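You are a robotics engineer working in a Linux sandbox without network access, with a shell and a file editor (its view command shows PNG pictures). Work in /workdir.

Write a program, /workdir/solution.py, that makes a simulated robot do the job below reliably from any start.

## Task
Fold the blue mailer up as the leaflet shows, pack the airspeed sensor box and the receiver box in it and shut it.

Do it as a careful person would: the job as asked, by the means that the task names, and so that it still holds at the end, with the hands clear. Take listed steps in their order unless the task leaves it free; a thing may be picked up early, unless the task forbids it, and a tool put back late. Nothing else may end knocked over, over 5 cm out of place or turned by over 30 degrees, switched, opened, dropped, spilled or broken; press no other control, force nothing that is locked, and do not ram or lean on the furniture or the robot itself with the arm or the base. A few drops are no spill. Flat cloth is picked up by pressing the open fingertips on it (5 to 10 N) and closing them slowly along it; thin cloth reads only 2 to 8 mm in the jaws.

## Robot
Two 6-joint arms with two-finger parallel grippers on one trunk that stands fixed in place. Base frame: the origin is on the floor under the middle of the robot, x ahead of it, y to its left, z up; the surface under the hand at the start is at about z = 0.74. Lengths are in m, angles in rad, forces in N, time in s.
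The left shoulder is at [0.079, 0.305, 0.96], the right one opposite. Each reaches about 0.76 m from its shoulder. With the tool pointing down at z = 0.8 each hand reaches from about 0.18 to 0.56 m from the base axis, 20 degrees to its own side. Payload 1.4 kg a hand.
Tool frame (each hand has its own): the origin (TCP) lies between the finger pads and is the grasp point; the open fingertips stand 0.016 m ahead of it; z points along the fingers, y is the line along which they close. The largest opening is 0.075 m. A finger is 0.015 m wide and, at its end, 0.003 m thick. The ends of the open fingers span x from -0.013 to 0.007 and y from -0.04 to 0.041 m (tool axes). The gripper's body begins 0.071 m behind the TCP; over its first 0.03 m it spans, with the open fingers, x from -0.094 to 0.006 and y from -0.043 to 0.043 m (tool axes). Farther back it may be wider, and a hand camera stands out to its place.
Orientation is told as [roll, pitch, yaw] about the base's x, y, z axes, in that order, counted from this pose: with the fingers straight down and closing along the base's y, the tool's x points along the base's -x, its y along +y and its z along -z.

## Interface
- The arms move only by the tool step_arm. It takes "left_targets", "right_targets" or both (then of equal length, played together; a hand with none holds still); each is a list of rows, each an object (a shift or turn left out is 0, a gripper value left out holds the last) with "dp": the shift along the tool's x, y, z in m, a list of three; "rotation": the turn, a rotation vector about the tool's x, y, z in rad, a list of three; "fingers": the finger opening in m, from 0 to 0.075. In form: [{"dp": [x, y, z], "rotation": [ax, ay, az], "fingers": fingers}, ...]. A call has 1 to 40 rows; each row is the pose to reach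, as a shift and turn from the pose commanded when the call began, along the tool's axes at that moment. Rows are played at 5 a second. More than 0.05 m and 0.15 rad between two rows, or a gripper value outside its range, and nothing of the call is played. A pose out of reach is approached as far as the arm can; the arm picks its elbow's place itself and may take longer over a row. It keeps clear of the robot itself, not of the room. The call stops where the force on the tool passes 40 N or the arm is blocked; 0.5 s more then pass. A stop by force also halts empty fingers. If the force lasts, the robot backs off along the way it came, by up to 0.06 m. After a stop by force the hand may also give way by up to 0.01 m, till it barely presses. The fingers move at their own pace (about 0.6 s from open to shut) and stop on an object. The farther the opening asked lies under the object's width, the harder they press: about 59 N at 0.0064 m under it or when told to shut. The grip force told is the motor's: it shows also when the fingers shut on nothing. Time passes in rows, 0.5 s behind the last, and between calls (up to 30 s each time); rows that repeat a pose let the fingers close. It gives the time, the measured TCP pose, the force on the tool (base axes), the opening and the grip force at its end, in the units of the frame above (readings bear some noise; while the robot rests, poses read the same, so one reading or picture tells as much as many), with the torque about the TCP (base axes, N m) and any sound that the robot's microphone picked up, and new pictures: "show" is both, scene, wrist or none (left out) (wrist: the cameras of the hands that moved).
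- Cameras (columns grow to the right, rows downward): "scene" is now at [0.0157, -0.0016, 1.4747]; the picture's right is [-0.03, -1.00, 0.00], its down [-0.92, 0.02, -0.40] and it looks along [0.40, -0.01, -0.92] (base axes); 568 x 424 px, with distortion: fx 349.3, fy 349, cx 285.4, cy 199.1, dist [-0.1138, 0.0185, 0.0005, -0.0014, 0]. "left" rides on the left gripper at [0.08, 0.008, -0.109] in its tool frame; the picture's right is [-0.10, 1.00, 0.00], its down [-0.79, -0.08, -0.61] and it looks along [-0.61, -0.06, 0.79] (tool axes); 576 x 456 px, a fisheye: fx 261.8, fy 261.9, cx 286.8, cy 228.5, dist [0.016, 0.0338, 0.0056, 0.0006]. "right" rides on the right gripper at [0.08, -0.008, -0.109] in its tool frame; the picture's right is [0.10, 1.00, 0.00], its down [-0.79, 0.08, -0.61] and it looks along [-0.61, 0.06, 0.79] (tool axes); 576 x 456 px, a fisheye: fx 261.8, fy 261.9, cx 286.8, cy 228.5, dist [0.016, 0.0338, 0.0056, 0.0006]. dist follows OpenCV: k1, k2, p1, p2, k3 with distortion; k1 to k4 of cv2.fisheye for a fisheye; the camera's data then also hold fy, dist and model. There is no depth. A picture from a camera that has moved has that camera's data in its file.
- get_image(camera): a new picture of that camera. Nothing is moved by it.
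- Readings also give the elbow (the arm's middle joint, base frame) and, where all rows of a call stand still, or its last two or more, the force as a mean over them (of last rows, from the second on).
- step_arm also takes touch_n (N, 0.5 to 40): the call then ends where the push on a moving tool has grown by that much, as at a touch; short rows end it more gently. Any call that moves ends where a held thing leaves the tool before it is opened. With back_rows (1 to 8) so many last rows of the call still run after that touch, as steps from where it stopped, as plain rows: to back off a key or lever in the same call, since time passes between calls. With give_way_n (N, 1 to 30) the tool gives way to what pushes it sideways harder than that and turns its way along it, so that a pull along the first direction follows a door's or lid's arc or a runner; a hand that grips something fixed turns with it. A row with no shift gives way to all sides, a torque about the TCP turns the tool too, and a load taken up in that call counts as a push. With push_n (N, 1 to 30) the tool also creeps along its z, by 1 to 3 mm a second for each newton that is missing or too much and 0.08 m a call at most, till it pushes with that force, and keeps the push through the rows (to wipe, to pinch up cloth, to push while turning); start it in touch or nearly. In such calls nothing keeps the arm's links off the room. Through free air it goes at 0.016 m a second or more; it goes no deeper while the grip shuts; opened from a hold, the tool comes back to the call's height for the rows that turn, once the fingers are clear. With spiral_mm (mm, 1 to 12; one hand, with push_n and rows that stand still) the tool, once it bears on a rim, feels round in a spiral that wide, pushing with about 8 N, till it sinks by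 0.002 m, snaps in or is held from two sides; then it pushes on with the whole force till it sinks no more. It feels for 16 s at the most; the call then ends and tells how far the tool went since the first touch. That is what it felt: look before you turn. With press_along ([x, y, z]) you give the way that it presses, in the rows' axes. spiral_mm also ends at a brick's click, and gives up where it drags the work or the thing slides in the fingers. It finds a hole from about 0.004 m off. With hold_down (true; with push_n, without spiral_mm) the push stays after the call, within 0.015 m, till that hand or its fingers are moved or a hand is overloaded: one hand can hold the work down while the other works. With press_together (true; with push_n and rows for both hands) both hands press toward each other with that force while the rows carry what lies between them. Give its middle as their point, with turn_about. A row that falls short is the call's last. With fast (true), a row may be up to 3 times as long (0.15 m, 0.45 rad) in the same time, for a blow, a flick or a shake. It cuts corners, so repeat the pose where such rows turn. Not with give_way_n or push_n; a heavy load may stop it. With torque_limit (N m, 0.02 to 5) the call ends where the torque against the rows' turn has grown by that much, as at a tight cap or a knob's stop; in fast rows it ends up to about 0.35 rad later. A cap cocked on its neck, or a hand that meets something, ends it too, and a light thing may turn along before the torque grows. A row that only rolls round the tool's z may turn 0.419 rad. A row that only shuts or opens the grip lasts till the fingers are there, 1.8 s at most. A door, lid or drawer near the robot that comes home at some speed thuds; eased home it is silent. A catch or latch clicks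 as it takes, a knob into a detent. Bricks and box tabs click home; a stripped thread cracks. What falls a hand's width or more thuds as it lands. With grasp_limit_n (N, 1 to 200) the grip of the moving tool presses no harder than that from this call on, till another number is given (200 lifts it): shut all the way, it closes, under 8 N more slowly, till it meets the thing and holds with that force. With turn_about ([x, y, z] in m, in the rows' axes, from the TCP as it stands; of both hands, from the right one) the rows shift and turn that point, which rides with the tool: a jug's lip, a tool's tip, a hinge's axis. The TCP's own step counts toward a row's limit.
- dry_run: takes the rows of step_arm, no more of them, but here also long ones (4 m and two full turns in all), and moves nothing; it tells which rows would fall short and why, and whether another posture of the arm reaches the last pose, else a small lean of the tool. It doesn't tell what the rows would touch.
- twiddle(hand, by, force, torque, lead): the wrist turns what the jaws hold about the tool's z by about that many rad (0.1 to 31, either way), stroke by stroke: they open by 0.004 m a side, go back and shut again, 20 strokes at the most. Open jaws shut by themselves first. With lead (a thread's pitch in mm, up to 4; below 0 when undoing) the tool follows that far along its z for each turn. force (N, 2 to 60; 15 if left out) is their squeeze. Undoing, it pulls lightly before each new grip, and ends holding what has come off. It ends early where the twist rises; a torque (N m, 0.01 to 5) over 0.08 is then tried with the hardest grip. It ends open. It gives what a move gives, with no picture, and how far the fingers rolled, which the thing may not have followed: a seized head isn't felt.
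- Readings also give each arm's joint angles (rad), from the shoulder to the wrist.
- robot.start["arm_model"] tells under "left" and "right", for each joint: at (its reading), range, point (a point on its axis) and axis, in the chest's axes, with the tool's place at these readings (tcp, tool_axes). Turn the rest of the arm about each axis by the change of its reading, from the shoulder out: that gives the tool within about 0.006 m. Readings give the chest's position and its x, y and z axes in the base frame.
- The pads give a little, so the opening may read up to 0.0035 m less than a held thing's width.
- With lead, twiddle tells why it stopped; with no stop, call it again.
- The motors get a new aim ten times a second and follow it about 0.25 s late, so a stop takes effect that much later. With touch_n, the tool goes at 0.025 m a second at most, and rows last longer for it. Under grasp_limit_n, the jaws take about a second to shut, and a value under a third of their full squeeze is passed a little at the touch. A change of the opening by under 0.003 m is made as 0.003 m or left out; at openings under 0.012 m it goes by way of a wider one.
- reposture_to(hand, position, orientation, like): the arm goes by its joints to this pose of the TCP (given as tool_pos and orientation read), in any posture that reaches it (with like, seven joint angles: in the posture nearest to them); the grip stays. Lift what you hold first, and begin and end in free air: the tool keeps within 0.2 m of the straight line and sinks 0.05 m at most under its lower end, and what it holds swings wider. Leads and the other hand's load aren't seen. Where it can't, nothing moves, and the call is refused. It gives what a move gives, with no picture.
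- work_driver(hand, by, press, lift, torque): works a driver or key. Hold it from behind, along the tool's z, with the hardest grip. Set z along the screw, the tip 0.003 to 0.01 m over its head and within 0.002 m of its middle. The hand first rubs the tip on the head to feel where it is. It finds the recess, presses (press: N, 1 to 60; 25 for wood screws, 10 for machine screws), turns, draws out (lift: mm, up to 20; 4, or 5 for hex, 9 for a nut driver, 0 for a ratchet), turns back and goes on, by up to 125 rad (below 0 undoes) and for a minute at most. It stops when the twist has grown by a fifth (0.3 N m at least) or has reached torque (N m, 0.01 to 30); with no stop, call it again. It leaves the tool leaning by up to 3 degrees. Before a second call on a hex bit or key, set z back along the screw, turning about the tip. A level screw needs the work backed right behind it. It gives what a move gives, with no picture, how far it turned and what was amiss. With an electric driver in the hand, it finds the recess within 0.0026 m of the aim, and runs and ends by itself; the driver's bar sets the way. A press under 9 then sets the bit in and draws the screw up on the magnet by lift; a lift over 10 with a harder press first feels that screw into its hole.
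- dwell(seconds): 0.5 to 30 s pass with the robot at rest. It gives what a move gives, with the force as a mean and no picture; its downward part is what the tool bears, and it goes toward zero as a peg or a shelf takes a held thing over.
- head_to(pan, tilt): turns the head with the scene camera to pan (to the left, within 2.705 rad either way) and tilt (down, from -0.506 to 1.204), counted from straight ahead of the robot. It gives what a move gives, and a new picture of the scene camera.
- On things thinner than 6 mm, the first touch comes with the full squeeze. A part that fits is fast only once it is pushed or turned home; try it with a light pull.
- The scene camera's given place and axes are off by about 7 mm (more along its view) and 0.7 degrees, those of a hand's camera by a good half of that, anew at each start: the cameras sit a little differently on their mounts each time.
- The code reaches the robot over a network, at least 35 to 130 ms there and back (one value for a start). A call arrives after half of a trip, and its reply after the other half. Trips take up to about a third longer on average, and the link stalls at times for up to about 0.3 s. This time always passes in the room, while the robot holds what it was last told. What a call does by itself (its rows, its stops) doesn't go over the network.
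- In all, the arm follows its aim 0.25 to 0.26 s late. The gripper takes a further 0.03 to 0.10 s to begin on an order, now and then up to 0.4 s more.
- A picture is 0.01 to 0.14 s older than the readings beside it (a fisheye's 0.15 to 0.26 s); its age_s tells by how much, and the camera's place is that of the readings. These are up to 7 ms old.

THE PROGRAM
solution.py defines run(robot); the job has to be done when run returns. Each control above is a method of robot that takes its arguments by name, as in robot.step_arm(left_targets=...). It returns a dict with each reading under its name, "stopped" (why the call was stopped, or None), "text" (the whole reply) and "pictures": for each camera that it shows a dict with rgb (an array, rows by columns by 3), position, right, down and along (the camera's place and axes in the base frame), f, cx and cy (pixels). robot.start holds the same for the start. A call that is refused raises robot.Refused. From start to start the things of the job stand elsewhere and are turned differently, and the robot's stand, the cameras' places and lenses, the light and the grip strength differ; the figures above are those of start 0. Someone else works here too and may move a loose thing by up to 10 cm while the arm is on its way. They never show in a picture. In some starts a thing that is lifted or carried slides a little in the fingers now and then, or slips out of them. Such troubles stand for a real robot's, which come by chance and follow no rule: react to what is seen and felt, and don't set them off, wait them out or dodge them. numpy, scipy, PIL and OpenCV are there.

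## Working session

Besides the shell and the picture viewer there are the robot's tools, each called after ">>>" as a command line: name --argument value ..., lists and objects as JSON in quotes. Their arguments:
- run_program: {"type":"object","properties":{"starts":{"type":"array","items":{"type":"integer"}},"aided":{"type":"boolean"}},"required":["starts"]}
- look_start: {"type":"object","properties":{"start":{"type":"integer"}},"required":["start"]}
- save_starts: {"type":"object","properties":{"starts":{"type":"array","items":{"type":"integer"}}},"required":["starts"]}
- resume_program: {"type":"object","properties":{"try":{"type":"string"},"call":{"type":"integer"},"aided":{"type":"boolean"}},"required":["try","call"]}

Start 0 reads:
time: 0.0
left_tool_pos: [0.3074, 0.3789, 0.9517]
left_orientation: [0.009, 0.0, 0.004]
left_ft_force: [-0.3, -0.1, -0.1]
left_wrist_torque: [-0.02, 0.01, -0.02]
left_gripper_width: 0.075
left_finger_force: 0.1
left_joint angles: [-0.26, 0.117, 0.0, 1.813, 1.21, 1.58, -0.257]
left_elbow: [0.1089, 0.313, 1.2219]
right_tool_pos: [0.1892, -0.5272, 1.0074]
right_orientation: [-0.009, 0.003, 0.007]
right_ft_force: [0.6, -0.1, 0.9]
right_wrist_torque: [-0.01, 0.03, -0.02]
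right_gripper_width: 0.075
right_finger_force: 0.1
right_joint angles: [-0.915, 0.049, 0.0, 1.667, 1.419, 1.58, -0.92]
right_elbow: [0.0801, -0.326, 1.2241]
chest position: [0.0002, 0.0, 0.9598]
chest axes: [[1.0, 0.0, 0.0], [0.0, 1.0, 0.0], [0.0, 0.0, 1.0]]
head pan, tilt: [-0.026, 1.164]
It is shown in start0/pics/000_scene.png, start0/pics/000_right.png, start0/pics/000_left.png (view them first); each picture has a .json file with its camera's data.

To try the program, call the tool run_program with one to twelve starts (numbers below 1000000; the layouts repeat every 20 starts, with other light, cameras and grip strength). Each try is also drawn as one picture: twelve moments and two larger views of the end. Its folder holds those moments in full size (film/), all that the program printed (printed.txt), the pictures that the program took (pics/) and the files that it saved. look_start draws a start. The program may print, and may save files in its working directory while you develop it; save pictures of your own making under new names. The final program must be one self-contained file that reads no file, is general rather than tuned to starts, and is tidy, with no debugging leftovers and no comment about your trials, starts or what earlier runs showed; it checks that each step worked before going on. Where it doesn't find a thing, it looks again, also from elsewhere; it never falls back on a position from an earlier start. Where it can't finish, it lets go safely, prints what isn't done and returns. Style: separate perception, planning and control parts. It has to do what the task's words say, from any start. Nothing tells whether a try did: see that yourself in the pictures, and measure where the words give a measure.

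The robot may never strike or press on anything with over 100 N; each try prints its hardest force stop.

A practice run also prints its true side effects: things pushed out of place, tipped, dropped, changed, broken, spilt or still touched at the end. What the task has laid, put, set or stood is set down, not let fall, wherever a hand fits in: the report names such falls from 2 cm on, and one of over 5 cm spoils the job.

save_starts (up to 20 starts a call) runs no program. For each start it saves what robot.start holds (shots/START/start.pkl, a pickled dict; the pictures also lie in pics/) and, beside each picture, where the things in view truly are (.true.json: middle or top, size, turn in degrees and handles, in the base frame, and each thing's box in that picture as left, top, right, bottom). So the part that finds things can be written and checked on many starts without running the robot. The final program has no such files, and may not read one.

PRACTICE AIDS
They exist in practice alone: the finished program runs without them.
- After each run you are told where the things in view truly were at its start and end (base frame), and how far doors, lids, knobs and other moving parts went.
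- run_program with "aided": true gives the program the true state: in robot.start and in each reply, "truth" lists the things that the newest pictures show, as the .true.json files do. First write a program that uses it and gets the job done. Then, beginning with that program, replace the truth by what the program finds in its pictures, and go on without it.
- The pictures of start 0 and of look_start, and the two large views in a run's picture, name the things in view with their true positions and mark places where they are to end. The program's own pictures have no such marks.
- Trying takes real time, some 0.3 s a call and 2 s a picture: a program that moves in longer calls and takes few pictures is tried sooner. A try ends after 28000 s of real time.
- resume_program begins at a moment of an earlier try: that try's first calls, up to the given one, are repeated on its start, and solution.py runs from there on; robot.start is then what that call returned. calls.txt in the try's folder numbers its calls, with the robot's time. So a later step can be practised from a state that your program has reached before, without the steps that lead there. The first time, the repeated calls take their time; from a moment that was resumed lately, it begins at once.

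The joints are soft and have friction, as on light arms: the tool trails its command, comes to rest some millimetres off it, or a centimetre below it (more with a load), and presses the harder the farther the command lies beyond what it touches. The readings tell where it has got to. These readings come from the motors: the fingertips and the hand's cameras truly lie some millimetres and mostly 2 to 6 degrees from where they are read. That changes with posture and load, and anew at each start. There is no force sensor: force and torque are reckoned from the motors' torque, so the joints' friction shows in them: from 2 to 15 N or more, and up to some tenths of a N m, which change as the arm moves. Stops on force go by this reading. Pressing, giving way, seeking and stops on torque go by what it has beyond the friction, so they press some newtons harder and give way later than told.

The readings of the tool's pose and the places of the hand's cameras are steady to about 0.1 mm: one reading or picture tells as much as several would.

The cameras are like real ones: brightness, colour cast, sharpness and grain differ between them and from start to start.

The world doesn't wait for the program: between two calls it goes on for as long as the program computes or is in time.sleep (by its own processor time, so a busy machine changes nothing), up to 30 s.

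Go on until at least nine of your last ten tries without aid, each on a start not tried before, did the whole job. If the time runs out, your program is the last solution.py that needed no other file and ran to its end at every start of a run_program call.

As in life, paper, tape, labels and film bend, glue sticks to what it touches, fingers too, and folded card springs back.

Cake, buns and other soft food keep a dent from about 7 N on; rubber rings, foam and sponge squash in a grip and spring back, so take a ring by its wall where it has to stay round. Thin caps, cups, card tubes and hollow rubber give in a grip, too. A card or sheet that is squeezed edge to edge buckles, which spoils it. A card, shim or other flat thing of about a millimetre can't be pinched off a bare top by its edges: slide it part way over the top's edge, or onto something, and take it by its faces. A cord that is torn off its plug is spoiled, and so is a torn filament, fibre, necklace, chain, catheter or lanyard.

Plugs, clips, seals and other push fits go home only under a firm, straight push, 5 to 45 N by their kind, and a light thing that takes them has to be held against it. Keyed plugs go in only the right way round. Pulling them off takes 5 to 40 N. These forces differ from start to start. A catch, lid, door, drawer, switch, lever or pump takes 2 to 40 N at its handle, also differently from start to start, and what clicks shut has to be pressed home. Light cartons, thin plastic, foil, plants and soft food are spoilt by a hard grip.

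```bash
cd /workdir; ls -laR . | head -50; cat start0/pics/*.json; nproc; free -g; python3 -V; pip list 2>/dev/null
```

```text
.:
total 16
drwxr-xr-x  4 agent agent 4096 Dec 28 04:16 .
drwxr-xr-x 22 root  root  4096 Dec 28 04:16 ..
drwxr-xr-x  2 agent agent 4096 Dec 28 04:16 pics
drwxr-xr-x  3 agent agent 4096 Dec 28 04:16 start0

./pics:
total 8
drwxr-xr-x 2 agent agent 4096 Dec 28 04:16 .
drwxr-xr-x 4 agent agent 4096 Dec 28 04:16 ..

./start0:
total 12
drwxr-xr-x 3 agent agent 4096 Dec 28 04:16 .
drwxr-xr-x 4 agent agent 4096 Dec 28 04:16 ..
drwxr-xr-x 2 agent agent 4096 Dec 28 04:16 pics

./start0/pics:
total 1092
drwxr-xr-x 2 agent agent   4096 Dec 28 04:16 .
drwxr-xr-x 3 agent agent   4096 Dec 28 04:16 ..
-rw-r--r-- 1 agent agent    273 Jan  1  1970 000_left.json
-rw-r--r-- 1 agent agent 318000 Jan  1  1970 000_left.png
-rw-r--r-- 1 agent agent    274 Jan  1  1970 000_right.json
-rw-r--r-- 1 agent agent 414636 Jan  1  1970 000_right.png
-rw-r--r-- 1 agent agent    279 Jan  1  1970 000_scene.json
-rw-r--r-- 1 agent agent 359208 Jan  1  1970 000_scene.png
{"position": [0.2271, 0.3854, 1.0603], "right": [0.0925, 0.9957, 0.0092], "down": [0.7875, -0.0787, 0.6112], "along": [0.6093, -0.0493, -0.7914], "f": 261.8, "cx": 286.8, "cy": 228.5, "fy": 261.9, "dist": [0.016, 0.0338, 0.0056, 0.0006], "model": "fisheye", "age_s": 0.228}{"position": [0.1095, -0.5344, 1.1179], "right": [-0.1047, 0.9945, -0.0089], "down": [0.7882, 0.0885, 0.6089], "along": [0.6064, 0.0567, -0.7931], "f": 261.8, "cx": 286.8, "cy": 228.5, "fy": 261.9, "dist": [0.016, 0.0338, 0.0056, 0.0006], "model": "fisheye", "age_s": 0.224}{"position": [0.0157, -0.0016, 1.4747], "right": [-0.0254, -0.9997, 0.0], "down": [-0.9183, 0.0234, -0.3952], "along": [0.3951, -0.0101, -0.9186], "f": 349.3, "cx": 285.4, "cy":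 199.1, "fy": 349.0, "dist": [-0.1138, 0.0185, 0.0005, -0.0014, 0], "model": "radial", "age_s": 0.014}2
               total        used        free      shared  buff/cache   available
Mem:               3           0           3           0           0           3
Swap:              0           0           0
Python 3.13.15
```

View /workdir/start0/pics/000_scene.png

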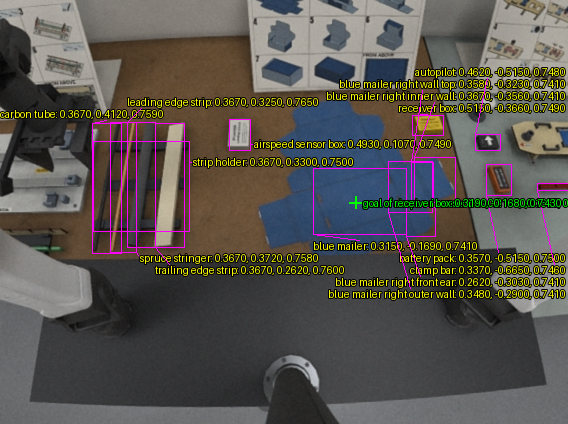

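View /workdir/start0/pics/000_left.png

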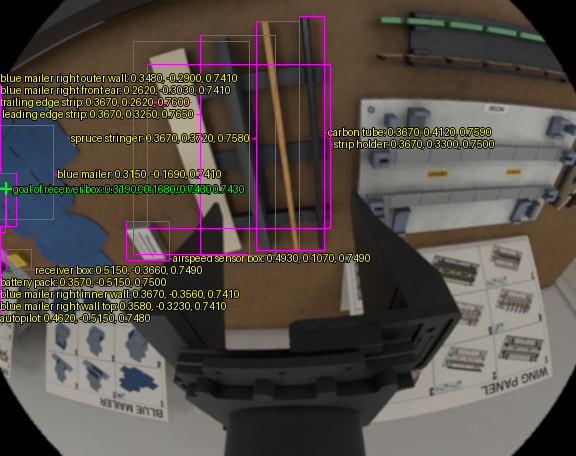

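View /workdir/start0/pics/000_right.png

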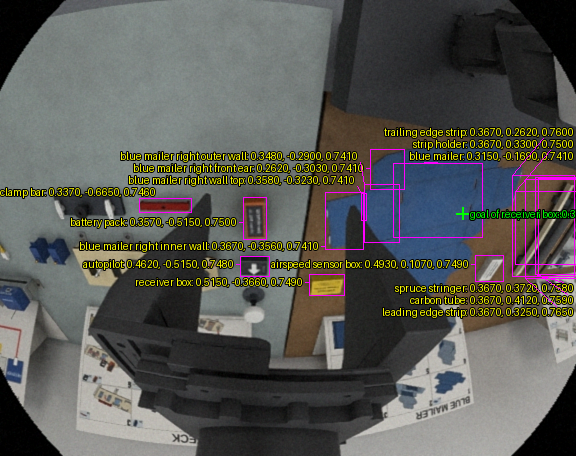

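>>> save_starts --starts '[0,1,2,3,4,5,6,7,8,9,10,11,12,13,14,15,16,17,18,19]'

```text
shots/0: start.pkl, pics/000_scene.true.json, pics/000_right.true.json, pics/000_left.true.json
shots/1: start.pkl, pics/000_scene.true.json, pics/000_right.true.json, pics/000_left.true.json
shots/2: start.pkl, pics/000_scene.true.json, pics/000_right.true.json, pics/000_left.true.json
shots/3: start.pkl, pics/000_scene.true.json, pics/000_right.true.json, pics/000_left.true.json
shots/4: start.pkl, pics/000_scene.true.json, pics/000_right.true.json, pics/000_left.true.json
shots/5: start.pkl, pics/000_scene.true.json, pics/000_right.true.json, pics/000_left.true.json
shots/6: start.pkl, pics/000_scene.true.json, pics/000_right.true.json, pics/000_left.true.json
shots/7: start.pkl, pics/000_scene.true.json, pics/000_right.true.json, pics/000_left.true.json
shots/8: start.pkl, pics/000_scene.true.json, pics/000_right.true.json, pics/000_left.true.json
shots/9: start.pkl, pics/000_scene.true.json, pics/000_right.true.json, pics/000_left.true.json
shots/10: start.pkl, pics/000_scene.true.json, pics/000_right.true.json, pics/000_left.true.json
shots/11: start.pkl, pics/000_scene.true.json, pics/000_right.true.json, pics/000_left.true.json
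shots/12: start.pkl, pics/000_scene.true.json, pics/000_right.true.json, pics/000_left.true.json
shots/13: start.pkl, pics/000_scene.true.json, pics/000_right.true.json, pics/000_left.true.json
shots/14: start.pkl, pics/000_scene.true.json, pics/000_right.true.json, pics/000_left.true.json
shots/15: start.pkl, pics/000_scene.true.json, pics/000_right.true.json, pics/000_left.true.json
shots/16: start.pkl, pics/000_scene.true.json, pics/000_right.true.json, pics/000_left.true.json
shots/17: start.pkl, pics/000_scene.true.json, pics/000_right.true.json, pics/000_left.true.json
shots/18: start.pkl, pics/000_scene.true.json, pics/000_right.true.json, pics/000_left.true.json
shots/19: start.pkl, pics/000_scene.true.json, pics/000_right.true.json, pics/000_left.true.json
```

```bash
cd /workdir; ls shots/0 shots/0/pics; cat shots/0/pics/000_scene.true.json; python3 -c "
import pickle
s=pickle.load(open('shots/0/start.pkl','rb'))
for k,v in s.items():
    if k!='pictures': print(k, v)
print({k:{kk:(vv if kk!='rgb' else vv.shape) for kk,vv in v.items()} for k,v in s['pictures'].items()})
"; python3 -c "
import cv2,scipy,numpy,PIL; print(cv2.__version__,scipy.__version__,numpy.__version__,PIL.__version__)
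import importlib
for m in ['matplotlib','skimage','mujoco','torch','numba']:
    try: importlib.import_module(m); print(m,'ok')
    except Exception as e: print(m,'no')
"
```

```text
shots/0:
pics
start.pkl

shots/0/pics:
000_left.json
000_left.png
000_left.true.json
000_right.json
000_right.png
000_right.true.json
000_scene.json
000_scene.png
000_scene.true.json
{"time_s": 0.0, "things": [{"name": "blue mailer", "centre": [0.315, -0.169, 0.741], "size": [0.186, 0.113, 0.003], "yaw": -75.0, "tilt": 0, "foot_top_z": [0.74, 0.743], "box": [313, 168, 406, 234]}, {"name": "airspeed sensor box", "centre": [0.493, 0.107, 0.749], "size": [0.076, 0.048, 0.019], "yaw": -1.0, "tilt": 0, "foot_top_z": [0.74, 0.759], "box": [229, 119, 250, 150]}, {"name": "blue mailer inside", "top": [0.319, -0.168, 0.743], "size": [0.142, 0.086], "yaw": -75.0}, {"name": "receiver box", "centre": [0.515, -0.366, 0.749], "size": [0.064, 0.042, 0.018], "yaw": -86.0, "tilt": 0, "foot_top_z": [0.74, 0.758], "box": [412, 115, 443, 135]}, {"name": "spruce stringer", "centre": [0.367, 0.372, 0.758], "size": [0.326, 0.006, 0.008], "yaw": 0.0, "tilt": 0, "foot_top_z": [0.754, 0.762], "box": [110, 122, 136, 252]}, {"name": "carbon tube", "centre": [0.367, 0.412, 0.759], "size": [0.326, 0.01, 0.01], "yaw": 0.0, "tilt": 0, "foot_top_z": [0.754, 0.764], "box": [92, 123, 121, 253]}, {"name": "leading edge strip", "centre": [0.367, 0.325, 0.765], "size": [0.306, 0.018, 0.023], "yaw": 0.0, "tilt": 0, "foot_top_z": [0.754, 0.777], "box": [127, 122, 155, 247]}, {"name": "strip holder", "centre": [0.367, 0.33, 0.75], "size": [0.196, 0.22, 0.02], "yaw": -90.0, "tilt": 0, "foot_top_z": [0.74, 0.76], "box": [93, 141, 189, 231]}, {"name": "trailing edge strip", "centre": [0.367, 0.262, 0.76], "size": [0.306, 0.038, 0.013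], "yaw": 0.0, "tilt": 0, "foot_top_z": [0.754, 0.767], "box": [155, 123, 184, 247]}, {"name": "battery pack", "centre": [0.357, -0.515, 0.75], "size": [0.034, 0.07, 0.02], "yaw": -86.0, "tilt": 0, "foot_top_z": [0.74, 0.76], "box": [486, 164, 511, 195]}, {"name": "clamp bar", "centre": [0.337, -0.665, 0.746], "size": [0.086, 0.013, 0.013], "yaw": -90.0, "tilt": 0, "foot_top_z": [0.74, 0.753], "box": [537, 183, 572, 190]}, {"name": "blue mailer right front ear", "centre": [0.262, -0.303, 0.741], "handles": [[0.271, -0.32, 0.741]], "moves": "turns", "axis": [-0.96, -0.26, 0.0], "pivot": [0.254, -0.279, 0.741], "now": -0.0, "shut_open": [90.0, 0.0], "box": [406, 207, 435, 236]}, {"name": "blue mailer right inner wall", "centre": [0.367, -0.356, 0.741], "handles": [[0.373, -0.379, 0.741]], "moves": "turns", "axis": [-0.96, -0.26, 0.0], "pivot": [0.358, -0.326, 0.741], "now": 0.0, "shut_open": [90.0, 0.0], "box": [414, 157, 455, 202]}, {"name": "blue mailer right wall top", "centre": [0.358, -0.323, 0.741], "moves": "turns", "axis": [-0.96, -0.26, 0.0], "pivot": [0.357, -0.32, 0.741], "now": 0.0, "shut_open": [90.0, 0.0], "box": [411, 162, 433, 203]}, {"name": "autopilot", "centre": [0.462, -0.515, 0.748], "size": [0.036, 0.05, 0.017], "yaw": -180.0, "tilt": 0, "foot_top_z": [0.74, 0.757], "box": [475, 134, 500, 150]}, {"name": "blue mailer right outer wall", "centre": [0.348, -0.29, 0.741], "moves": "turns", "axis": [-0.96, -0.26, 0.0], "pivot": [0.34, -0.259, 0.741], "now": -0.0, "shut_open": [90.0, 0.0], "box": [388, 161, 432, 212]}]}stopped None
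text time: 0.0
left_tool_pos: [0.3074, 0.3789, 0.9517]
left_orientation: [0.009, 0.0, 0.004]
left_ft_force: [-0.3, -0.1, -0.1]
left_wrist_torque: [-0.02, 0.01, -0.02]
left_gripper_width: 0.075
left_finger_force: 0.1
left_joint angles: [-0.26, 0.117, 0.0, 1.813, 1.21, 1.58, -0.257]
left_elbow: [0.1089, 0.313, 1.2219]
right_tool_pos: [0.1892, -0.5272, 1.0074]
right_orientation: [-0.009, 0.003, 0.007]
right_ft_force: [0.6, -0.1, 0.9]
right_wrist_torque: [-0.01, 0.03, -0.02]
right_gripper_width: 0.075
right_finger_force: 0.1
right_joint angles: [-0.915, 0.049, 0.0, 1.667, 1.419, 1.58, -0.92]
right_elbow: [0.0801, -0.326, 1.2241]
chest position: [0.0002, 0.0, 0.9598]
chest axes: [[1.0, 0.0, 0.0], [0.0, 1.0, 0.0], [0.0, 0.0, 1.0]]
head pan, tilt: [-0.026, 1.164]
time 0.0
left_tool_pos [0.3074, 0.3789, 0.9517]
left_orientation [0.009, 0.0, 0.004]
left_ft_force [-0.3, -0.1, -0.1]
left_wrist_torque [-0.02, 0.01, -0.02]
left_gripper_width 0.075
left_finger_force 0.1
left_joint angles [-0.26, 0.117, 0.0, 1.813, 1.21, 1.58, -0.257]
left_elbow [0.1089, 0.313, 1.2219]
right_tool_pos [0.1892, -0.5272, 1.0074]
right_orientation [-0.009, 0.003, 0.007]
right_ft_force [0.6, -0.1, 0.9]
right_wrist_torque [-0.01, 0.03, -0.02]
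right_gripper_width 0.075
right_finger_force 0.1
right_joint angles [-0.915, 0.049, 0.0, 1.667, 1.419, 1.58, -0.92]
right_elbow [0.0801, -0.326, 1.2241]
chest position [0.0002, 0.0, 0.9598]
chest axes [[1.0, 0.0, 0.0], [0.0, 1.0, 0.0], [0.0, 0.0, 1.0]]
head pan, tilt [-0.026, 1.164]
arm_model {'left': {'at': [-0.26023, 0.11764, 0.0, 1.81287, 1.20882, 1.57935, -0.25639], 'range': [[-2.58309, 3.01942], [-1.53589, 2.05949], [0.0, 0.0], [0.03491, 3.05433], [-1.53589, 1.53589], [0.03491, 3.10669], [-2.05949, 2.05949]], 'point': [[0.06, 0.3, -0.0409], [0.0793, 0.3051, 0.0], [0.0793, 0.3051, 0.0], [0.1093, 0.3131, 0.2622], [0.3513, 0.3775, 0.2321], [0.3896, 0.3878, 0.1582], [0.3514, 0.3779, 0.1228]], 'axis': [[0.0, 0.0, -1.0], [-0.2573, 0.9663, 0.0], [0.0, 0.0, 0.0], [-0.2573, 0.9663, 0.0], [-0.2573, 0.9663, 0.0], [0.9663, 0.2573, 0.0024], [-0.0001, -0.0089, 1.0]], 'slides': [False, False, False, False, False, False, False], 'tcp': [0.3074, 0.3789, -0.0082], 'tool_axes': [[-1.0, -0.0038, -0.0001], [-0.0038, 1.0, 0.0089], [0.0001, 0.0089, -1.0]]}, 'right': {'at': [-0.9142, 0.04922, 0.0, 1.66714, 1.41948, 1.57882, -0.92031], 'range': [[-2.58309, 3.01942], [-1.53589, 2.05949], [0.0, 0.0], [0.03491, 3.05433], [-1.53589, 1.53589], [0.03491, 3.10669], [-2.05949, 2.05949]], 'point': [[0.06, -0.3, -0.0409], [0.0722, -0.3158, 0.0], [0.0722, -0.3158, 0.0], [0.0801, -0.3261, 0.2637], [0.2334, -0.525, 0.2875], [0.2578, -0.5566, 0.2138], [0.2336, -0.5257, 0.1782]], 'axis': [[0.0, 0.0, 1.0], [0.7921, 0.6105, 0.0], [0.0, 0.0, 0.0], [0.7921, 0.6105, 0.0], [0.7921, 0.6105, 0.0], [-0.6104, 0.792, -0.0058], [-0.0027, -0.0095, -1.0]], 'slides': [False, False, False, False, False, False, False], 'tcp': [0.1892, -0.5272, 0.0474], 'tool_axes': [[-1.0, -0.0061, 0.0028], [-0.0061, 0.9999, -0.0094], [-0.0027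, -0.0095, -1.0]]}}
{'scene': {'position': array([ 0.0157, -0.0016,  1.4747]), 'right': array([-0.0254, -0.9997,  0.    ]), 'down': array([-0.9183,  0.0234, -0.3952]), 'along': array([ 0.3951, -0.0101, -0.9186]), 'f': 349.3, 'cx': 285.4, 'cy': 199.1, 'fy': 349.0, 'dist': array([-0.1138,  0.0185,  0.0005, -0.0014,  0.    ]), 'model': 'radial', 'age_s': 0.014, 'rgb': (424, 568, 3)}, 'right': {'position': array([ 0.1095, -0.5344,  1.1179]), 'right': array([-0.1047,  0.9945, -0.0089]), 'down': array([0.7882, 0.0885, 0.6089]), 'along': array([ 0.6064,  0.0567, -0.7931]), 'f': 261.8, 'cx': 286.8, 'cy': 228.5, 'fy': 261.9, 'dist': array([0.016 , 0.0338, 0.0056, 0.0006]), 'model': 'fisheye', 'age_s': 0.224, 'rgb': (456, 576, 3)}, 'left': {'position': array([0.2271, 0.3854, 1.0603]), 'right': array([0.0925, 0.9957, 0.0092]), 'down': array([ 0.7875, -0.0787,  0.6112]), 'along': array([ 0.6093, -0.0493, -0.7914]), 'f': 261.8, 'cx': 286.8, 'cy': 228.5, 'fy': 261.9, 'dist': array([0.016 , 0.0338, 0.0056, 0.0006]), 'model': 'fisheye', 'age_s': 0.228, 'rgb': (456, 576, 3)}}
4.12.0 1.16.1 2.3.5 12.3.0
matplotlib no
skimage no
mujoco ok
torch no
numba no
```

```bash
cd /workdir; mkdir -p tmp; python3 -c "
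import cv2,numpy as np
ims=[cv2.imread(f'shots/{i}/pics/000_scene.png')[:300] for i in range(20)]
for k in range(2):
    m=np.vstack([np.hstack(ims[k*10+r*3:k*10+r*3+3]) for r in range(3)])
    cv2.imwrite(f'tmp/m{k}.png',m)
"
```

```text
(no output)
```

View /workdir/tmp/m0.png

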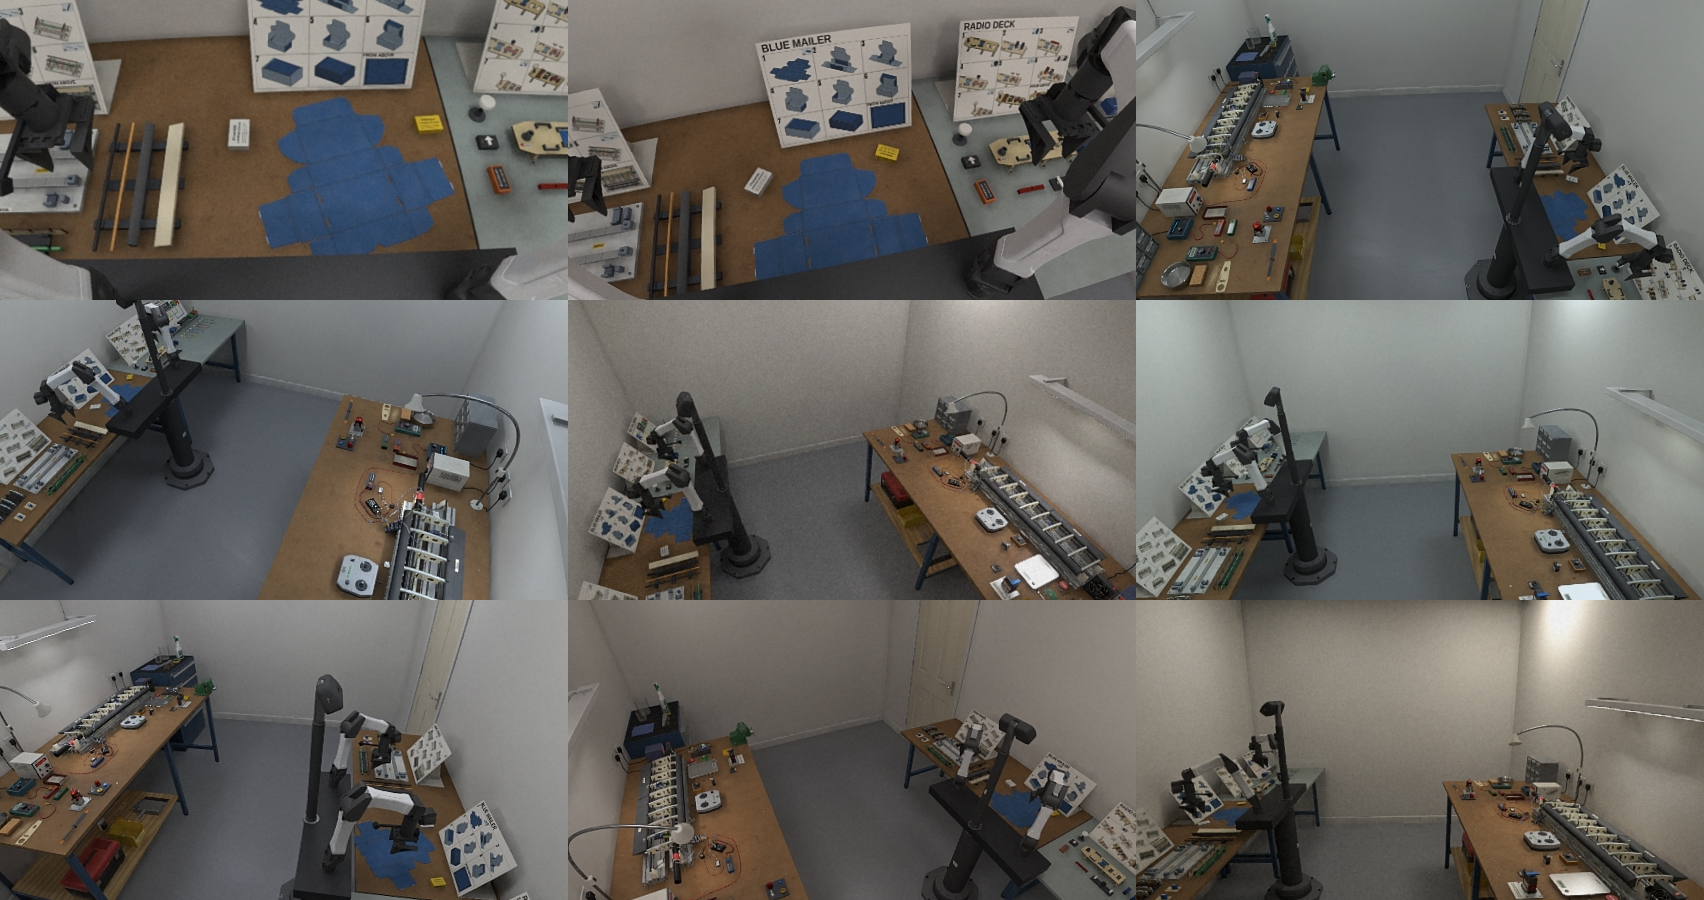

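View /workdir/tmp/m1.png

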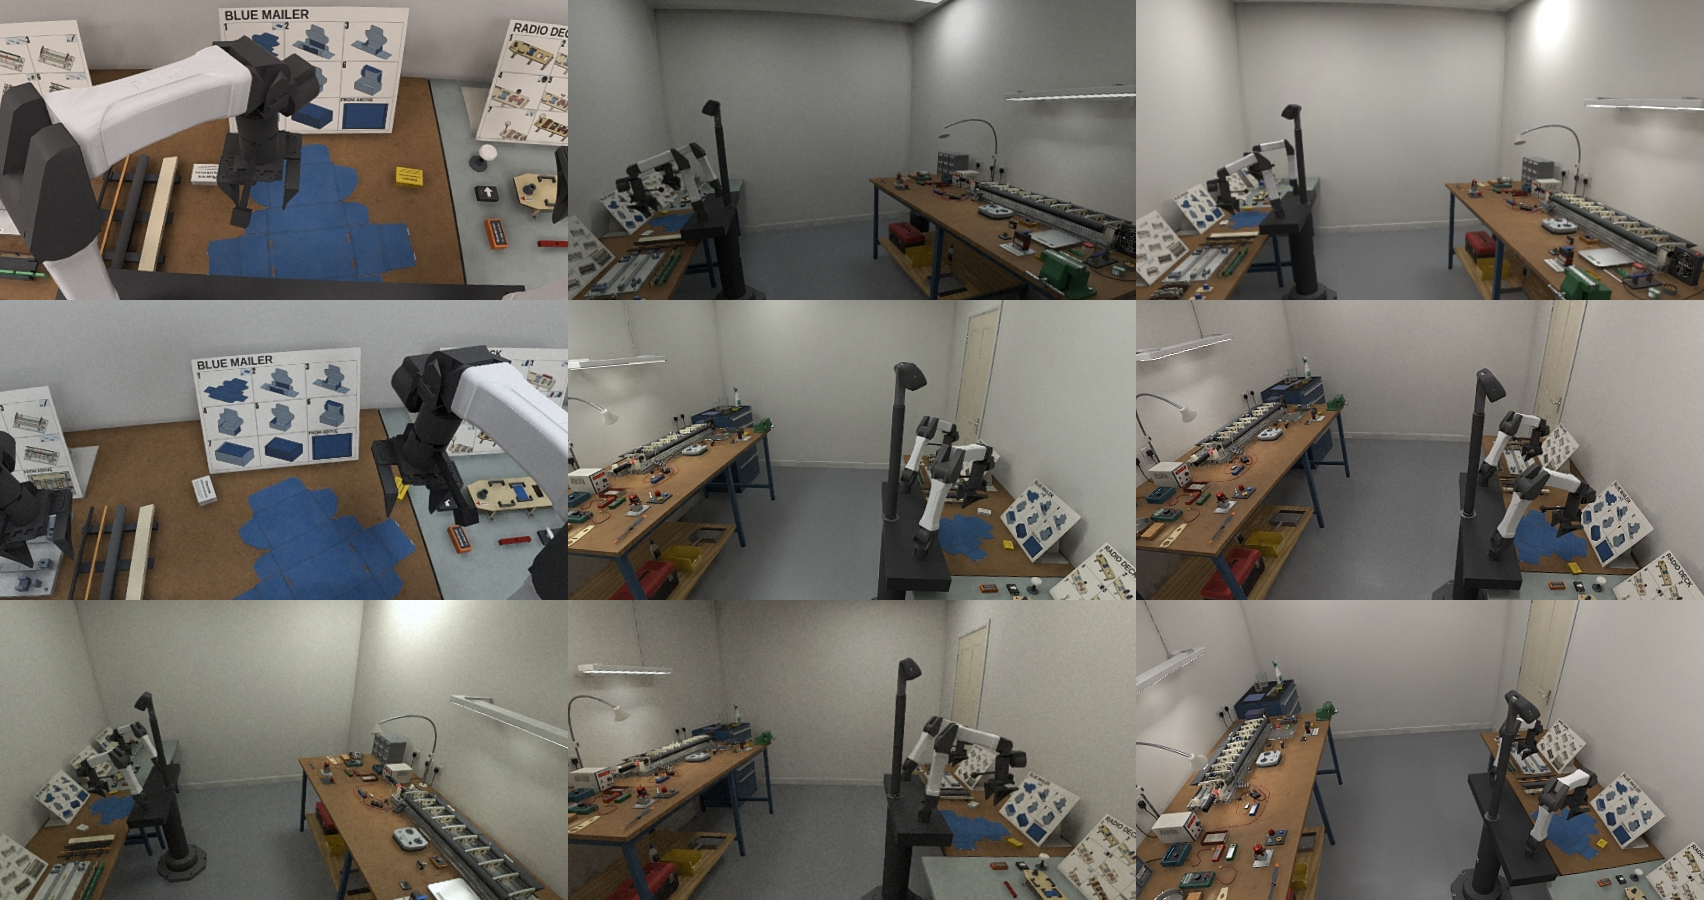

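```bash
cd /workdir; python3 -c "
import json
for i in range(20):
    T={}
    for c in ['scene','left','right']:
        for t in json.load(open(f'shots/{i}/pics/000_{c}.true.json'))['things']: T[t['name']]=t
    print(i, *[(n[:8],T[n].get('centre',T[n].get('top')),T[n]['size'],T[n]['yaw']) for n in ['blue mailer','blue mailer inside','airspeed sensor box','receiver box'] if n in T])
    #print([n for n in T if 'mailer' in n])
"
```

```text
0 ('blue mai', [0.315, -0.169, 0.741], [0.186, 0.113, 0.003], -75.0) ('blue mai', [0.319, -0.168, 0.743], [0.142, 0.086], -75.0) ('airspeed', [0.493, 0.107, 0.749], [0.076, 0.048, 0.019], -1.0) ('receiver', [0.515, -0.366, 0.749], [0.064, 0.042, 0.018], -86.0)
1 ('blue mai', [0.238, -0.03, 0.741], [0.186, 0.113, 0.003], -90.0) ('blue mai', [0.242, -0.03, 0.743], [0.142, 0.086], -90.0) ('airspeed', [0.468, 0.168, 0.749], [0.076, 0.048, 0.019], -36.0) ('receiver', [0.489, -0.219, 0.749], [0.064, 0.042, 0.018], 60.0)
2 ('blue mai', [0.246, 0.1, 0.741], [0.186, 0.113, 0.003], -67.0) ('blue mai', [0.249, 0.102, 0.743], [0.142, 0.086], -67.0) ('airspeed', [0.509, 0.387, 0.749], [0.076, 0.048, 0.019], 153.0) ('receiver', [0.483, -0.153, 0.749], [0.064, 0.042, 0.018], 66.0)
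3 ('blue mai', [0.306, 0.028, 0.741], [0.186, 0.113, 0.003], -102.0) ('blue mai', [0.31, 0.027, 0.743], [0.142, 0.086], -102.0) ('airspeed', [0.511, 0.203, 0.749], [0.076, 0.048, 0.019], -154.0) ('receiver', [0.5, -0.211, 0.749], [0.064, 0.042, 0.018], -60.0)
4 ('blue mai', [0.261, 0.084, 0.741], [0.186, 0.113, 0.003], -93.0) ('blue mai', [0.265, 0.084, 0.743], [0.142, 0.086], -93.0) ('airspeed', [0.381, 0.366, 0.749], [0.076, 0.048, 0.019], -81.0) ('receiver', [0.45, -0.15, 0.749], [0.064, 0.042, 0.018], 39.0)
5 ('blue mai', [0.263, 0.073, 0.741], [0.186, 0.113, 0.003], -114.0) ('blue mai', [0.267, 0.071, 0.743], [0.142, 0.086], -114.0) ('airspeed', [0.463, 0.262, 0.749], [0.076, 0.048, 0.019], -119.0) ('receiver', [0.35, -0.213, 0.749], [0.064, 0.042, 0.018], 40.0)
6 ('blue mai', [0.351, -0.069, 0.741], [0.186, 0.113, 0.003], -64.0) ('blue mai', [0.355, -0.067, 0.743], [0.142, 0.086], -64.0) ('airspeed', [0.612, 0.164, 0.749], [0.076, 0.048, 0.019], 10.0) ('receiver', [0.599, -0.231, 0.749], [0.064, 0.042, 0.018], 15.0)
7 ('blue mai', [0.422, 0.048, 0.741], [0.186, 0.113, 0.003], -83.0) ('blue mai', [0.426, 0.048, 0.743], [0.142, 0.086], -83.0) ('airspeed', [0.621, 0.273, 0.749], [0.076, 0.048, 0.019], 85.0) ('receiver', [0.667, -0.115, 0.749], [0.064, 0.042, 0.018], 167.0)
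8 ('blue mai', [0.273, 0.013, 0.741], [0.186, 0.113, 0.003], -97.0) ('blue mai', [0.277, 0.013, 0.743], [0.142, 0.086], -97.0) ('airspeed', [0.512, 0.215, 0.749], [0.076, 0.048, 0.019], 42.0) ('receiver', [0.42, -0.215, 0.749], [0.064, 0.042, 0.018], 17.0)
9 ('blue mai', [0.315, -0.036, 0.741], [0.186, 0.113, 0.003], -68.0) ('blue mai', [0.319, -0.035, 0.743], [0.142, 0.086], -68.0) ('airspeed', [0.467, 0.218, 0.749], [0.076, 0.048, 0.019], -48.0) ('receiver', [0.572, -0.236, 0.749], [0.064, 0.042, 0.018], -75.0)
10 ('blue mai', [0.247, -0.039, 0.741], [0.186, 0.113, 0.003], -82.0) ('blue mai', [0.251, -0.039, 0.743], [0.142, 0.086], -82.0) ('airspeed', [0.432, 0.213, 0.749], [0.076, 0.048, 0.019], 91.0) ('receiver', [0.446, -0.272, 0.749], [0.064, 0.042, 0.018], 84.0)
11 ('blue mai', [0.281, -0.11, 0.741], [0.186, 0.113, 0.003], -106.0) ('blue mai', [0.285, -0.112, 0.743], [0.142, 0.086], -106.0) ('airspeed', [0.466, 0.136, 0.749], [0.076, 0.048, 0.019], -101.0) ('receiver', [0.516, -0.346, 0.749], [0.064, 0.042, 0.018], -24.0)
12 ('blue mai', [0.314, -0.046, 0.741], [0.186, 0.113, 0.003], -128.0) ('blue mai', [0.317, -0.048, 0.743], [0.142, 0.086], -128.0) ('airspeed', [0.536, 0.044, 0.749], [0.076, 0.048, 0.019], 97.0) ('receiver', [0.479, -0.325, 0.749], [0.064, 0.042, 0.018], -4.0)
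13 ('blue mai', [0.303, -0.125, 0.741], [0.186, 0.113, 0.003], -67.0) ('blue mai', [0.306, -0.123, 0.743], [0.142, 0.086], -67.0) ('airspeed', [0.562, 0.166, 0.749], [0.076, 0.048, 0.019], -163.0) ('receiver', [0.518, -0.35, 0.749], [0.064, 0.042, 0.018], 142.0)
14 ('blue mai', [0.28, 0.036, 0.741], [0.186, 0.113, 0.003], -59.0) ('blue mai', [0.284, 0.038, 0.743], [0.142, 0.086], -59.0) ('airspeed', [0.553, 0.279, 0.749], [0.076, 0.048, 0.019], -20.0) ('receiver', [0.566, -0.058, 0.749], [0.064, 0.042, 0.018], -102.0)
15 ('blue mai', [0.323, -0.009, 0.741], [0.186, 0.113, 0.003], -109.0) ('blue mai', [0.327, -0.01, 0.743], [0.142, 0.086], -109.0) ('airspeed', [0.541, 0.203, 0.749], [0.076, 0.048, 0.019], -103.0) ('receiver', [0.473, -0.257, 0.749], [0.064, 0.042, 0.018], -79.0)
16 ('blue mai', [0.33, 0.063, 0.741], [0.186, 0.113, 0.003], -112.0) ('blue mai', [0.334, 0.061, 0.743], [0.142, 0.086], -112.0) ('airspeed', [0.54, 0.311, 0.749], [0.076, 0.048, 0.019], 151.0) ('receiver', [0.476, -0.178, 0.749], [0.064, 0.042, 0.018], 22.0)
17 ('blue mai', [0.272, -0.145, 0.741], [0.186, 0.113, 0.003], -92.0) ('blue mai', [0.276, -0.145, 0.743], [0.142, 0.086], -92.0) ('airspeed', [0.479, 0.151, 0.749], [0.076, 0.048, 0.019], 46.0) ('receiver', [0.523, -0.323, 0.749], [0.064, 0.042, 0.018], 115.0)
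18 ('blue mai', [0.402, -0.087, 0.741], [0.186, 0.113, 0.003], -63.0) ('blue mai', [0.405, -0.085, 0.743], [0.142, 0.086], -63.0) ('airspeed', [0.616, 0.204, 0.749], [0.076, 0.048, 0.019], -25.0) ('receiver', [0.595, -0.215, 0.749], [0.064, 0.042, 0.018], 33.0)
19 ('blue mai', [0.287, 0.049, 0.741], [0.186, 0.113, 0.003], -99.0) ('blue mai', [0.291, 0.048, 0.743], [0.142, 0.086], -99.0) ('airspeed', [0.513, 0.283, 0.749], [0.076, 0.048, 0.019], 126.0) ('receiver', [0.457, -0.19, 0.749], [0.064, 0.042, 0.018], 178.0)
```

```bash
cd /workdir; python3 -c "
import json,pickle,numpy as np
np.set_printoptions(precision=3,suppress=True)
for i in range(20):
    s=pickle.load(open(f'shots/{i}/start.pkl','rb'))
    p=s['pictures']
    print(i,list(p),p['scene']['position'],p['scene']['along'],p['scene']['f'],p['scene']['rgb'].shape,p['left']['rgb'].shape,p['left']['f'],p['left']['model'],s.get('head pan, tilt'),s['left_tool_pos'],s['right_tool_pos'],s['chest position'])
names={}
for i in range(20):
    for c in ['scene','left','right']:
        for t in json.load(open(f'shots/{i}/pics/000_{c}.true.json'))['things']: names.setdefault(t['name'],[]).append(i)
for n,v in names.items(): print(n,len(set(v)))
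"
```

```text
0 ['scene', 'right', 'left'] [ 0.016 -0.002  1.475] [ 0.395 -0.01  -0.919] 349.3 (424, 568, 3) (456, 576, 3) 261.8 fisheye [-0.026, 1.164] [0.3074, 0.3789, 0.9517] [0.1892, -0.5272, 1.0074] [0.0002, 0.0, 0.9598]
1 ['scene', 'right', 'left'] [ 0.017 -0.013  1.477] [ 0.417 -0.086 -0.905] 286.1 (424, 568, 3) (456, 576, 3) 261.8 fisheye [-0.204, 1.131] [0.3447, 0.5021, 0.9521] [0.2478, -0.4795, 1.0167] [0.0, -0.0001, 0.9598]
2 ['scene', 'right', 'left'] [-0.664 -1.076  2.309] [ 0.05   0.666 -0.745] 324.5 (424, 568, 3) (456, 576, 3) 261.8 fisheye None [0.3166, 0.236, 1.0196] [0.3828, -0.4366, 0.948] [0.0002, 0.0001, 0.96]
3 ['scene', 'right', 'left'] [-1.516  1.538  2.213] [ 0.212 -0.549 -0.808] 323.4 (424, 568, 3) (456, 576, 3) 261.8 fisheye None [0.3193, 0.537, 0.9525] [0.2668, -0.4534, 1.0068] [0.0001, 0.0, 0.9601]
4 ['scene', 'right', 'left'] [-0.381  1.735  2.242] [-0.237 -0.668 -0.706] 286.0 (424, 568, 3) (456, 576, 3) 261.8 fisheye None [0.3056, 0.2488, 0.9768] [0.3002, -0.4033, 0.9485] [-0.0001, -0.0001, 0.96]
5 ['scene', 'right', 'left'] [-0.852  2.338  2.077] [-0.062 -0.855 -0.514] 343.2 (424, 568, 3) (456, 576, 3) 261.8 fisheye None [0.3379, 0.263, 0.9512] [0.2619, -0.0776, 1.0054] [0.0, -0.0001, 0.96]
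6 ['scene', 'right', 'left'] [-0.005 -1.114  1.955] [-0.117  0.739 -0.663] 298.9 (424, 568, 3) (456, 576, 3) 261.8 fisheye None [0.2796, 0.4394, 0.951] [0.3203, -0.2269, 0.9729] [-0.0, 0.0001, 0.9599]
7 ['scene', 'right', 'left'] [-1.262 -0.782  2.225] [ 0.312  0.656 -0.687] 300.8 (424, 568, 3) (456, 576, 3) 261.8 fisheye None [0.2416, 0.4855, 0.9763] [0.3099, -0.1215, 0.9865] [0.0002, 0.0, 0.9599]
8 ['scene', 'right', 'left'] [-0.896  2.443  1.668] [-0.057 -0.945 -0.321] 336.1 (424, 568, 3) (456, 576, 3) 261.8 fisheye None [0.3215, 0.5292, 0.9513] [0.2637, -0.4569, 1.0176] [-0.0, -0.0002, 0.96]
9 ['scene', 'right', 'left'] [ 0.021 -0.019  1.482] [ 0.469 -0.133 -0.873] 318.5 (424, 568, 3) (456, 576, 3) 261.8 fisheye [-0.276, 1.061] [0.2716, 0.4496, 1.0198] [0.2519, -0.4754, 1.0169] [0.0001, 0.0001, 0.96]
10 ['scene', 'right', 'left'] [0.019 0.004 1.477] [ 0.429  0.025 -0.903] 351.3 (424, 568, 3) (456, 576, 3) 261.8 fisheye [0.058, 1.127] [0.2673, 0.0539, 0.9522] [0.2441, -0.483, 0.9789] [-0.0001, 0.0002, 0.96]
11 ['scene', 'right', 'left'] [-0.393  2.065  1.437] [-0.26  -0.924 -0.28 ] 285.9 (424, 568, 3) (456, 576, 3) 261.8 fisheye None [0.2977, 0.3995, 0.9718] [0.3666, -0.3167, 0.9511] [-0.0001, -0.0002, 0.96]
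12 ['scene', 'right', 'left'] [-0.498  2.458  1.554] [-0.166 -0.948 -0.273] 334.4 (424, 568, 3) (456, 576, 3) 261.8 fisheye None [0.2913, 0.4192, 0.9487] [0.3129, -0.2398, 1.0069] [0.0, -0.0001, 0.96]
13 ['scene', 'right', 'left'] [ 0.029 -0.007  1.487] [ 0.547 -0.052 -0.835] 339.2 (424, 568, 3) (456, 576, 3) 261.8 fisheye [-0.096, 0.99] [0.2977, 0.4032, 0.9489] [0.3099, -0.2438, 1.0047] [0.0001, 0.0002, 0.9601]
14 ['scene', 'right', 'left'] [-0.169 -1.24   1.616] [-0.056  0.885 -0.463] 284.9 (424, 568, 3) (456, 576, 3) 261.8 fisheye None [0.2859, 0.5686, 0.9525] [0.259, -0.0847, 1.0113] [0.0, 0.0, 0.96]
15 ['scene', 'right', 'left'] [-0.189 -1.247  1.839] [-0.063  0.808 -0.586] 300.2 (424, 568, 3) (456, 576, 3) 261.8 fisheye None [0.3354, 0.5134, 0.9514] [0.3382, -0.2035, 0.9512] [0.0, 0.0, 0.96]
16 ['scene', 'right', 'left'] [-0.589  2.005  1.94 ] [-0.172 -0.83  -0.53 ] 274.5 (424, 568, 3) (456, 576, 3) 261.8 fisheye None [0.3205, 0.2321, 0.9757] [0.3601, -0.4813, 0.9509] [-0.0001, -0.0, 0.9601]
17 ['scene', 'right', 'left'] [-0.234 -1.515  1.442] [-0.03   0.928 -0.371] 286.9 (424, 568, 3) (456, 576, 3) 261.8 fisheye None [0.3864, 0.429, 0.9462] [0.3397, -0.3466, 0.99] [-0.0001, -0.0001, 0.9598]
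18 ['scene', 'right', 'left'] [-0.604 -1.179  2.053] [ 0.1    0.759 -0.644] 294.6 (424, 568, 3) (456, 576, 3) 261.8 fisheye None [0.2799, 0.4424, 0.979] [0.272, -0.192, 1.0234] [-0.0, 0.0, 0.9599]
19 ['scene', 'right', 'left'] [-1.679 -1.329  2.254] [ 0.387  0.745 -0.544] 366.2 (424, 568, 3) (456, 576, 3) 261.8 fisheye None [0.2974, 0.5602, 0.9528] [0.283, -0.4382, 0.9504] [0.0001, -0.0001, 0.96]
blue mailer 20
airspeed sensor box 20
blue mailer inside 20
receiver box 20
spruce stringer 15
carbon tube 15
leading edge strip 16
strip holder 15
trailing edge strip 17
battery pack 13
clamp bar 10
blue mailer right front ear 8
blue mailer right inner wall 16
blue mailer right wall top 11
autopilot 10
blue mailer right outer wall 11
satellite antenna 7
wing panel leaflet 1
antenna holder 5
blue mailer left back ear 5
blue mailer left lid wing 3
peg strip 7
blue mailer back wall 9
blue mailer lid 4
blue mailer left outer wall 6
blue mailer left wall top 5
blue mailer left inner wall 5
blue mailer left front ear 5
blue mailer right back ear 9
blue mailer right lid wing 5
blue mailer front wall 7
```

>>> look_start --start 1

```text
time: 0.0
left_tool_pos: [0.3447, 0.5021, 0.9521]
left_orientation: [0.012, -0.002, 0.002]
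left_ft_force: [0.3, 0.1, 0.4]
left_wrist_torque: [0.03, 0.0, 0.02]
left_gripper_width: 0.0751
left_finger_force: 0.0
left_joint angles: [-0.546, 0.44, 0.0, 1.396, 1.299, 1.581, -0.545]
left_elbow: [0.173, 0.369, 1.1992]
right_tool_pos: [0.2478, -0.4795, 1.0167]
right_orientation: [-0.012, -0.002, 0.0]
right_ft_force: [-0.4, 0.3, -0.1]
right_wrist_torque: [-0.05, 0.02, -0.01]
right_gripper_width: 0.0751
right_finger_force: 0.0
right_joint angles: [-0.654, 0.08, 0.0, 1.595, 1.457, 1.58, -0.653]
right_elbow: [0.0929, -0.3249, 1.2232]
chest position: [0.0, -0.0001, 0.9598]
chest axes: [[1.0, 0.0004, 0.0], [-0.0004, 1.0, 0.0], [0.0, 0.0, 1.0]]
head pan, tilt: [-0.204, 1.131]
pictures: runs/002_start1/pics/000_scene.png, runs/002_start1/pics/000_right.png, runs/002_start1/pics/000_left.png
```

```bash
cd /workdir; python3 -c "
import json,numpy as np
np.set_printoptions(precision=4,suppress=True)
from collections import defaultdict
D=defaultdict(list)
for i in range(20):
    T={}
    for c in ['scene','left','right']:
        for t in json.load(open(f'shots/{i}/pics/000_{c}.true.json'))['things']: T[t['name']]=t
    m=T['blue mailer inside']; o=np.array(m['top']); a=np.radians(m['yaw']+90)
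    # refine yaw
    R=np.array([[np.cos(a),-np.sin(a),0],[np.sin(a),np.cos(a),0],[0,0,1]])
    for n,t in T.items():
        if 'mailer' in n and 'pivot' in t:
            D[n].append(np.r_[R.T@(t['centre']-o),R.T@(t['pivot']-o),R.T@t['axis'],R.T@(t['handles'][0]-o) if 'handles' in t else [np.nan]*3,t['now'],t['shut_open']])
for n,v in sorted(D.items()):
    m=np.mean(v,0); print(n,len(v),'c',m[:3],'piv',m[3:6],'ax',m[6:9].round(2),'h',m[9:12],m[12:], np.std(v,0)[:6].max())
"
python3 -c "
import cv2
a=cv2.imread('shots/13/pics/000_scene.png')[40:180,180:380]
b=cv2.imread('shots/10/pics/000_scene.png')[0:140,210:410]
import numpy as np
cv2.imwrite('tmp/a.png',cv2.resize(np.hstack([a,b]),None,fx=4,fy=4,interpolation=cv2.INTER_CUBIC))
a=cv2.imread('shots/0/pics/000_scene.png')[80:270,230:470]
cv2.imwrite('tmp/b.png',cv2.resize(a,None,fx=4,fy=4,interpolation=cv2.INTER_CUBIC))
"
```

```text
blue mailer back wall 9 c [ 0.0841  0.0002 -0.002 ] piv [ 0.0527  0.0002 -0.002 ] ax [-0. -1.  0.] h [nan nan nan] [ 0. 90.  0.] 0.0005798676677769293
blue mailer front wall 7 c [-0.0918  0.0003 -0.002 ] piv [-0.0603  0.0002 -0.002 ] ax [0. 1. 0.] h [nan nan nan] [ 0. 90.  0.] 0.00036297631540033377
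blue mailer left back ear 5 c [ 0.0826  0.1151 -0.002 ] piv [ 0.0845  0.0898 -0.002 ] ax [ 1. -0.  0.] h [ 0.0783  0.1345 -0.002 ] [ 0. 90.  0.] 0.0005563827149605528
blue mailer left front ear 5 c [-0.0904  0.115  -0.002 ] piv [-0.0926  0.09   -0.002 ] ax [ 1. -0.  0.] h [-0.0866  0.1344 -0.002 ] [ 0. 90.  0.] 0.0006749050692692232
blue mailer left inner wall 5 c [-0.0042  0.1944 -0.002 ] piv [-0.0042  0.1632 -0.002 ] ax [ 1. -0.  0.] h [-0.004   0.2174 -0.002 ] [ 0. 90.  0.] 0.0006310327021883895
blue mailer left lid wing 3 c [ 0.1706  0.1054 -0.002 ] piv [ 0.1688  0.0822 -0.002 ] ax [1. 0. 0.] h [ 0.1818  0.1282 -0.002 ] [ 0. 90.  0.] 0.0008618236247099496
blue mailer left outer wall 6 c [-0.0039  0.125  -0.002 ] piv [-0.0039  0.0933 -0.002 ] ax [ 1. -0.  0.] h [nan nan nan] [ 0. 90.  0.] 0.0007255547613975461
blue mailer left wall top 5 c [-0.0042  0.16   -0.002 ] piv [-0.0042  0.1563 -0.002 ] ax [ 1. -0.  0.] h [nan nan nan] [ 0. 90.  0.] 0.0006049827212335107
blue mailer lid 4 c [ 0.1705  0.0005 -0.002 ] piv [ 0.1158  0.0003 -0.002 ] ax [ 0. -1.  0.] h [nan nan nan] [ 0. 90.  0.] 0.0007728384896660043
blue mailer right back ear 9 c [ 0.0826 -0.1148 -0.002 ] piv [ 0.0849 -0.0896 -0.002 ] ax [-1.  0.  0.] h [ 0.0788 -0.1342 -0.002 ] [ 0. 90.  0.] 0.0007930069169893848
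blue mailer right front ear 8 c [-0.0906 -0.1151 -0.002 ] piv [-0.0926 -0.0899 -0.002 ] ax [-1.  0.  0.] h [-0.0867 -0.1342 -0.002 ] [ 0. 90.  0.] 0.0007126513736424497
blue mailer right inner wall 16 c [-0.0041 -0.194  -0.002 ] piv [-0.004 -0.163 -0.002] ax [-1.  0.  0.] h [-0.0041 -0.2174 -0.002 ] [ 0. 90.  0.] 0.0009503481813758152
blue mailer right lid wing 5 c [ 0.1712 -0.1048 -0.002 ] piv [ 0.1691 -0.0814 -0.002 ] ax [-1.  0.  0.] h [ 0.1826 -0.1274 -0.002 ] [ 0. 90.  0.] 0.0007701532486072396
blue mailer right outer wall 11 c [-0.004  -0.1249 -0.002 ] piv [-0.004  -0.0933 -0.002 ] ax [-1.  0.  0.] h [nan nan nan] [ 0. 90.  0.] 0.000825483845956391
blue mailer right wall top 11 c [-0.0038 -0.1597 -0.002 ] piv [-0.0039 -0.1564 -0.002 ] ax [-1.  0.  0.] h [nan nan nan] [ 0. 90.  0.] 0.0009502503862424437
```

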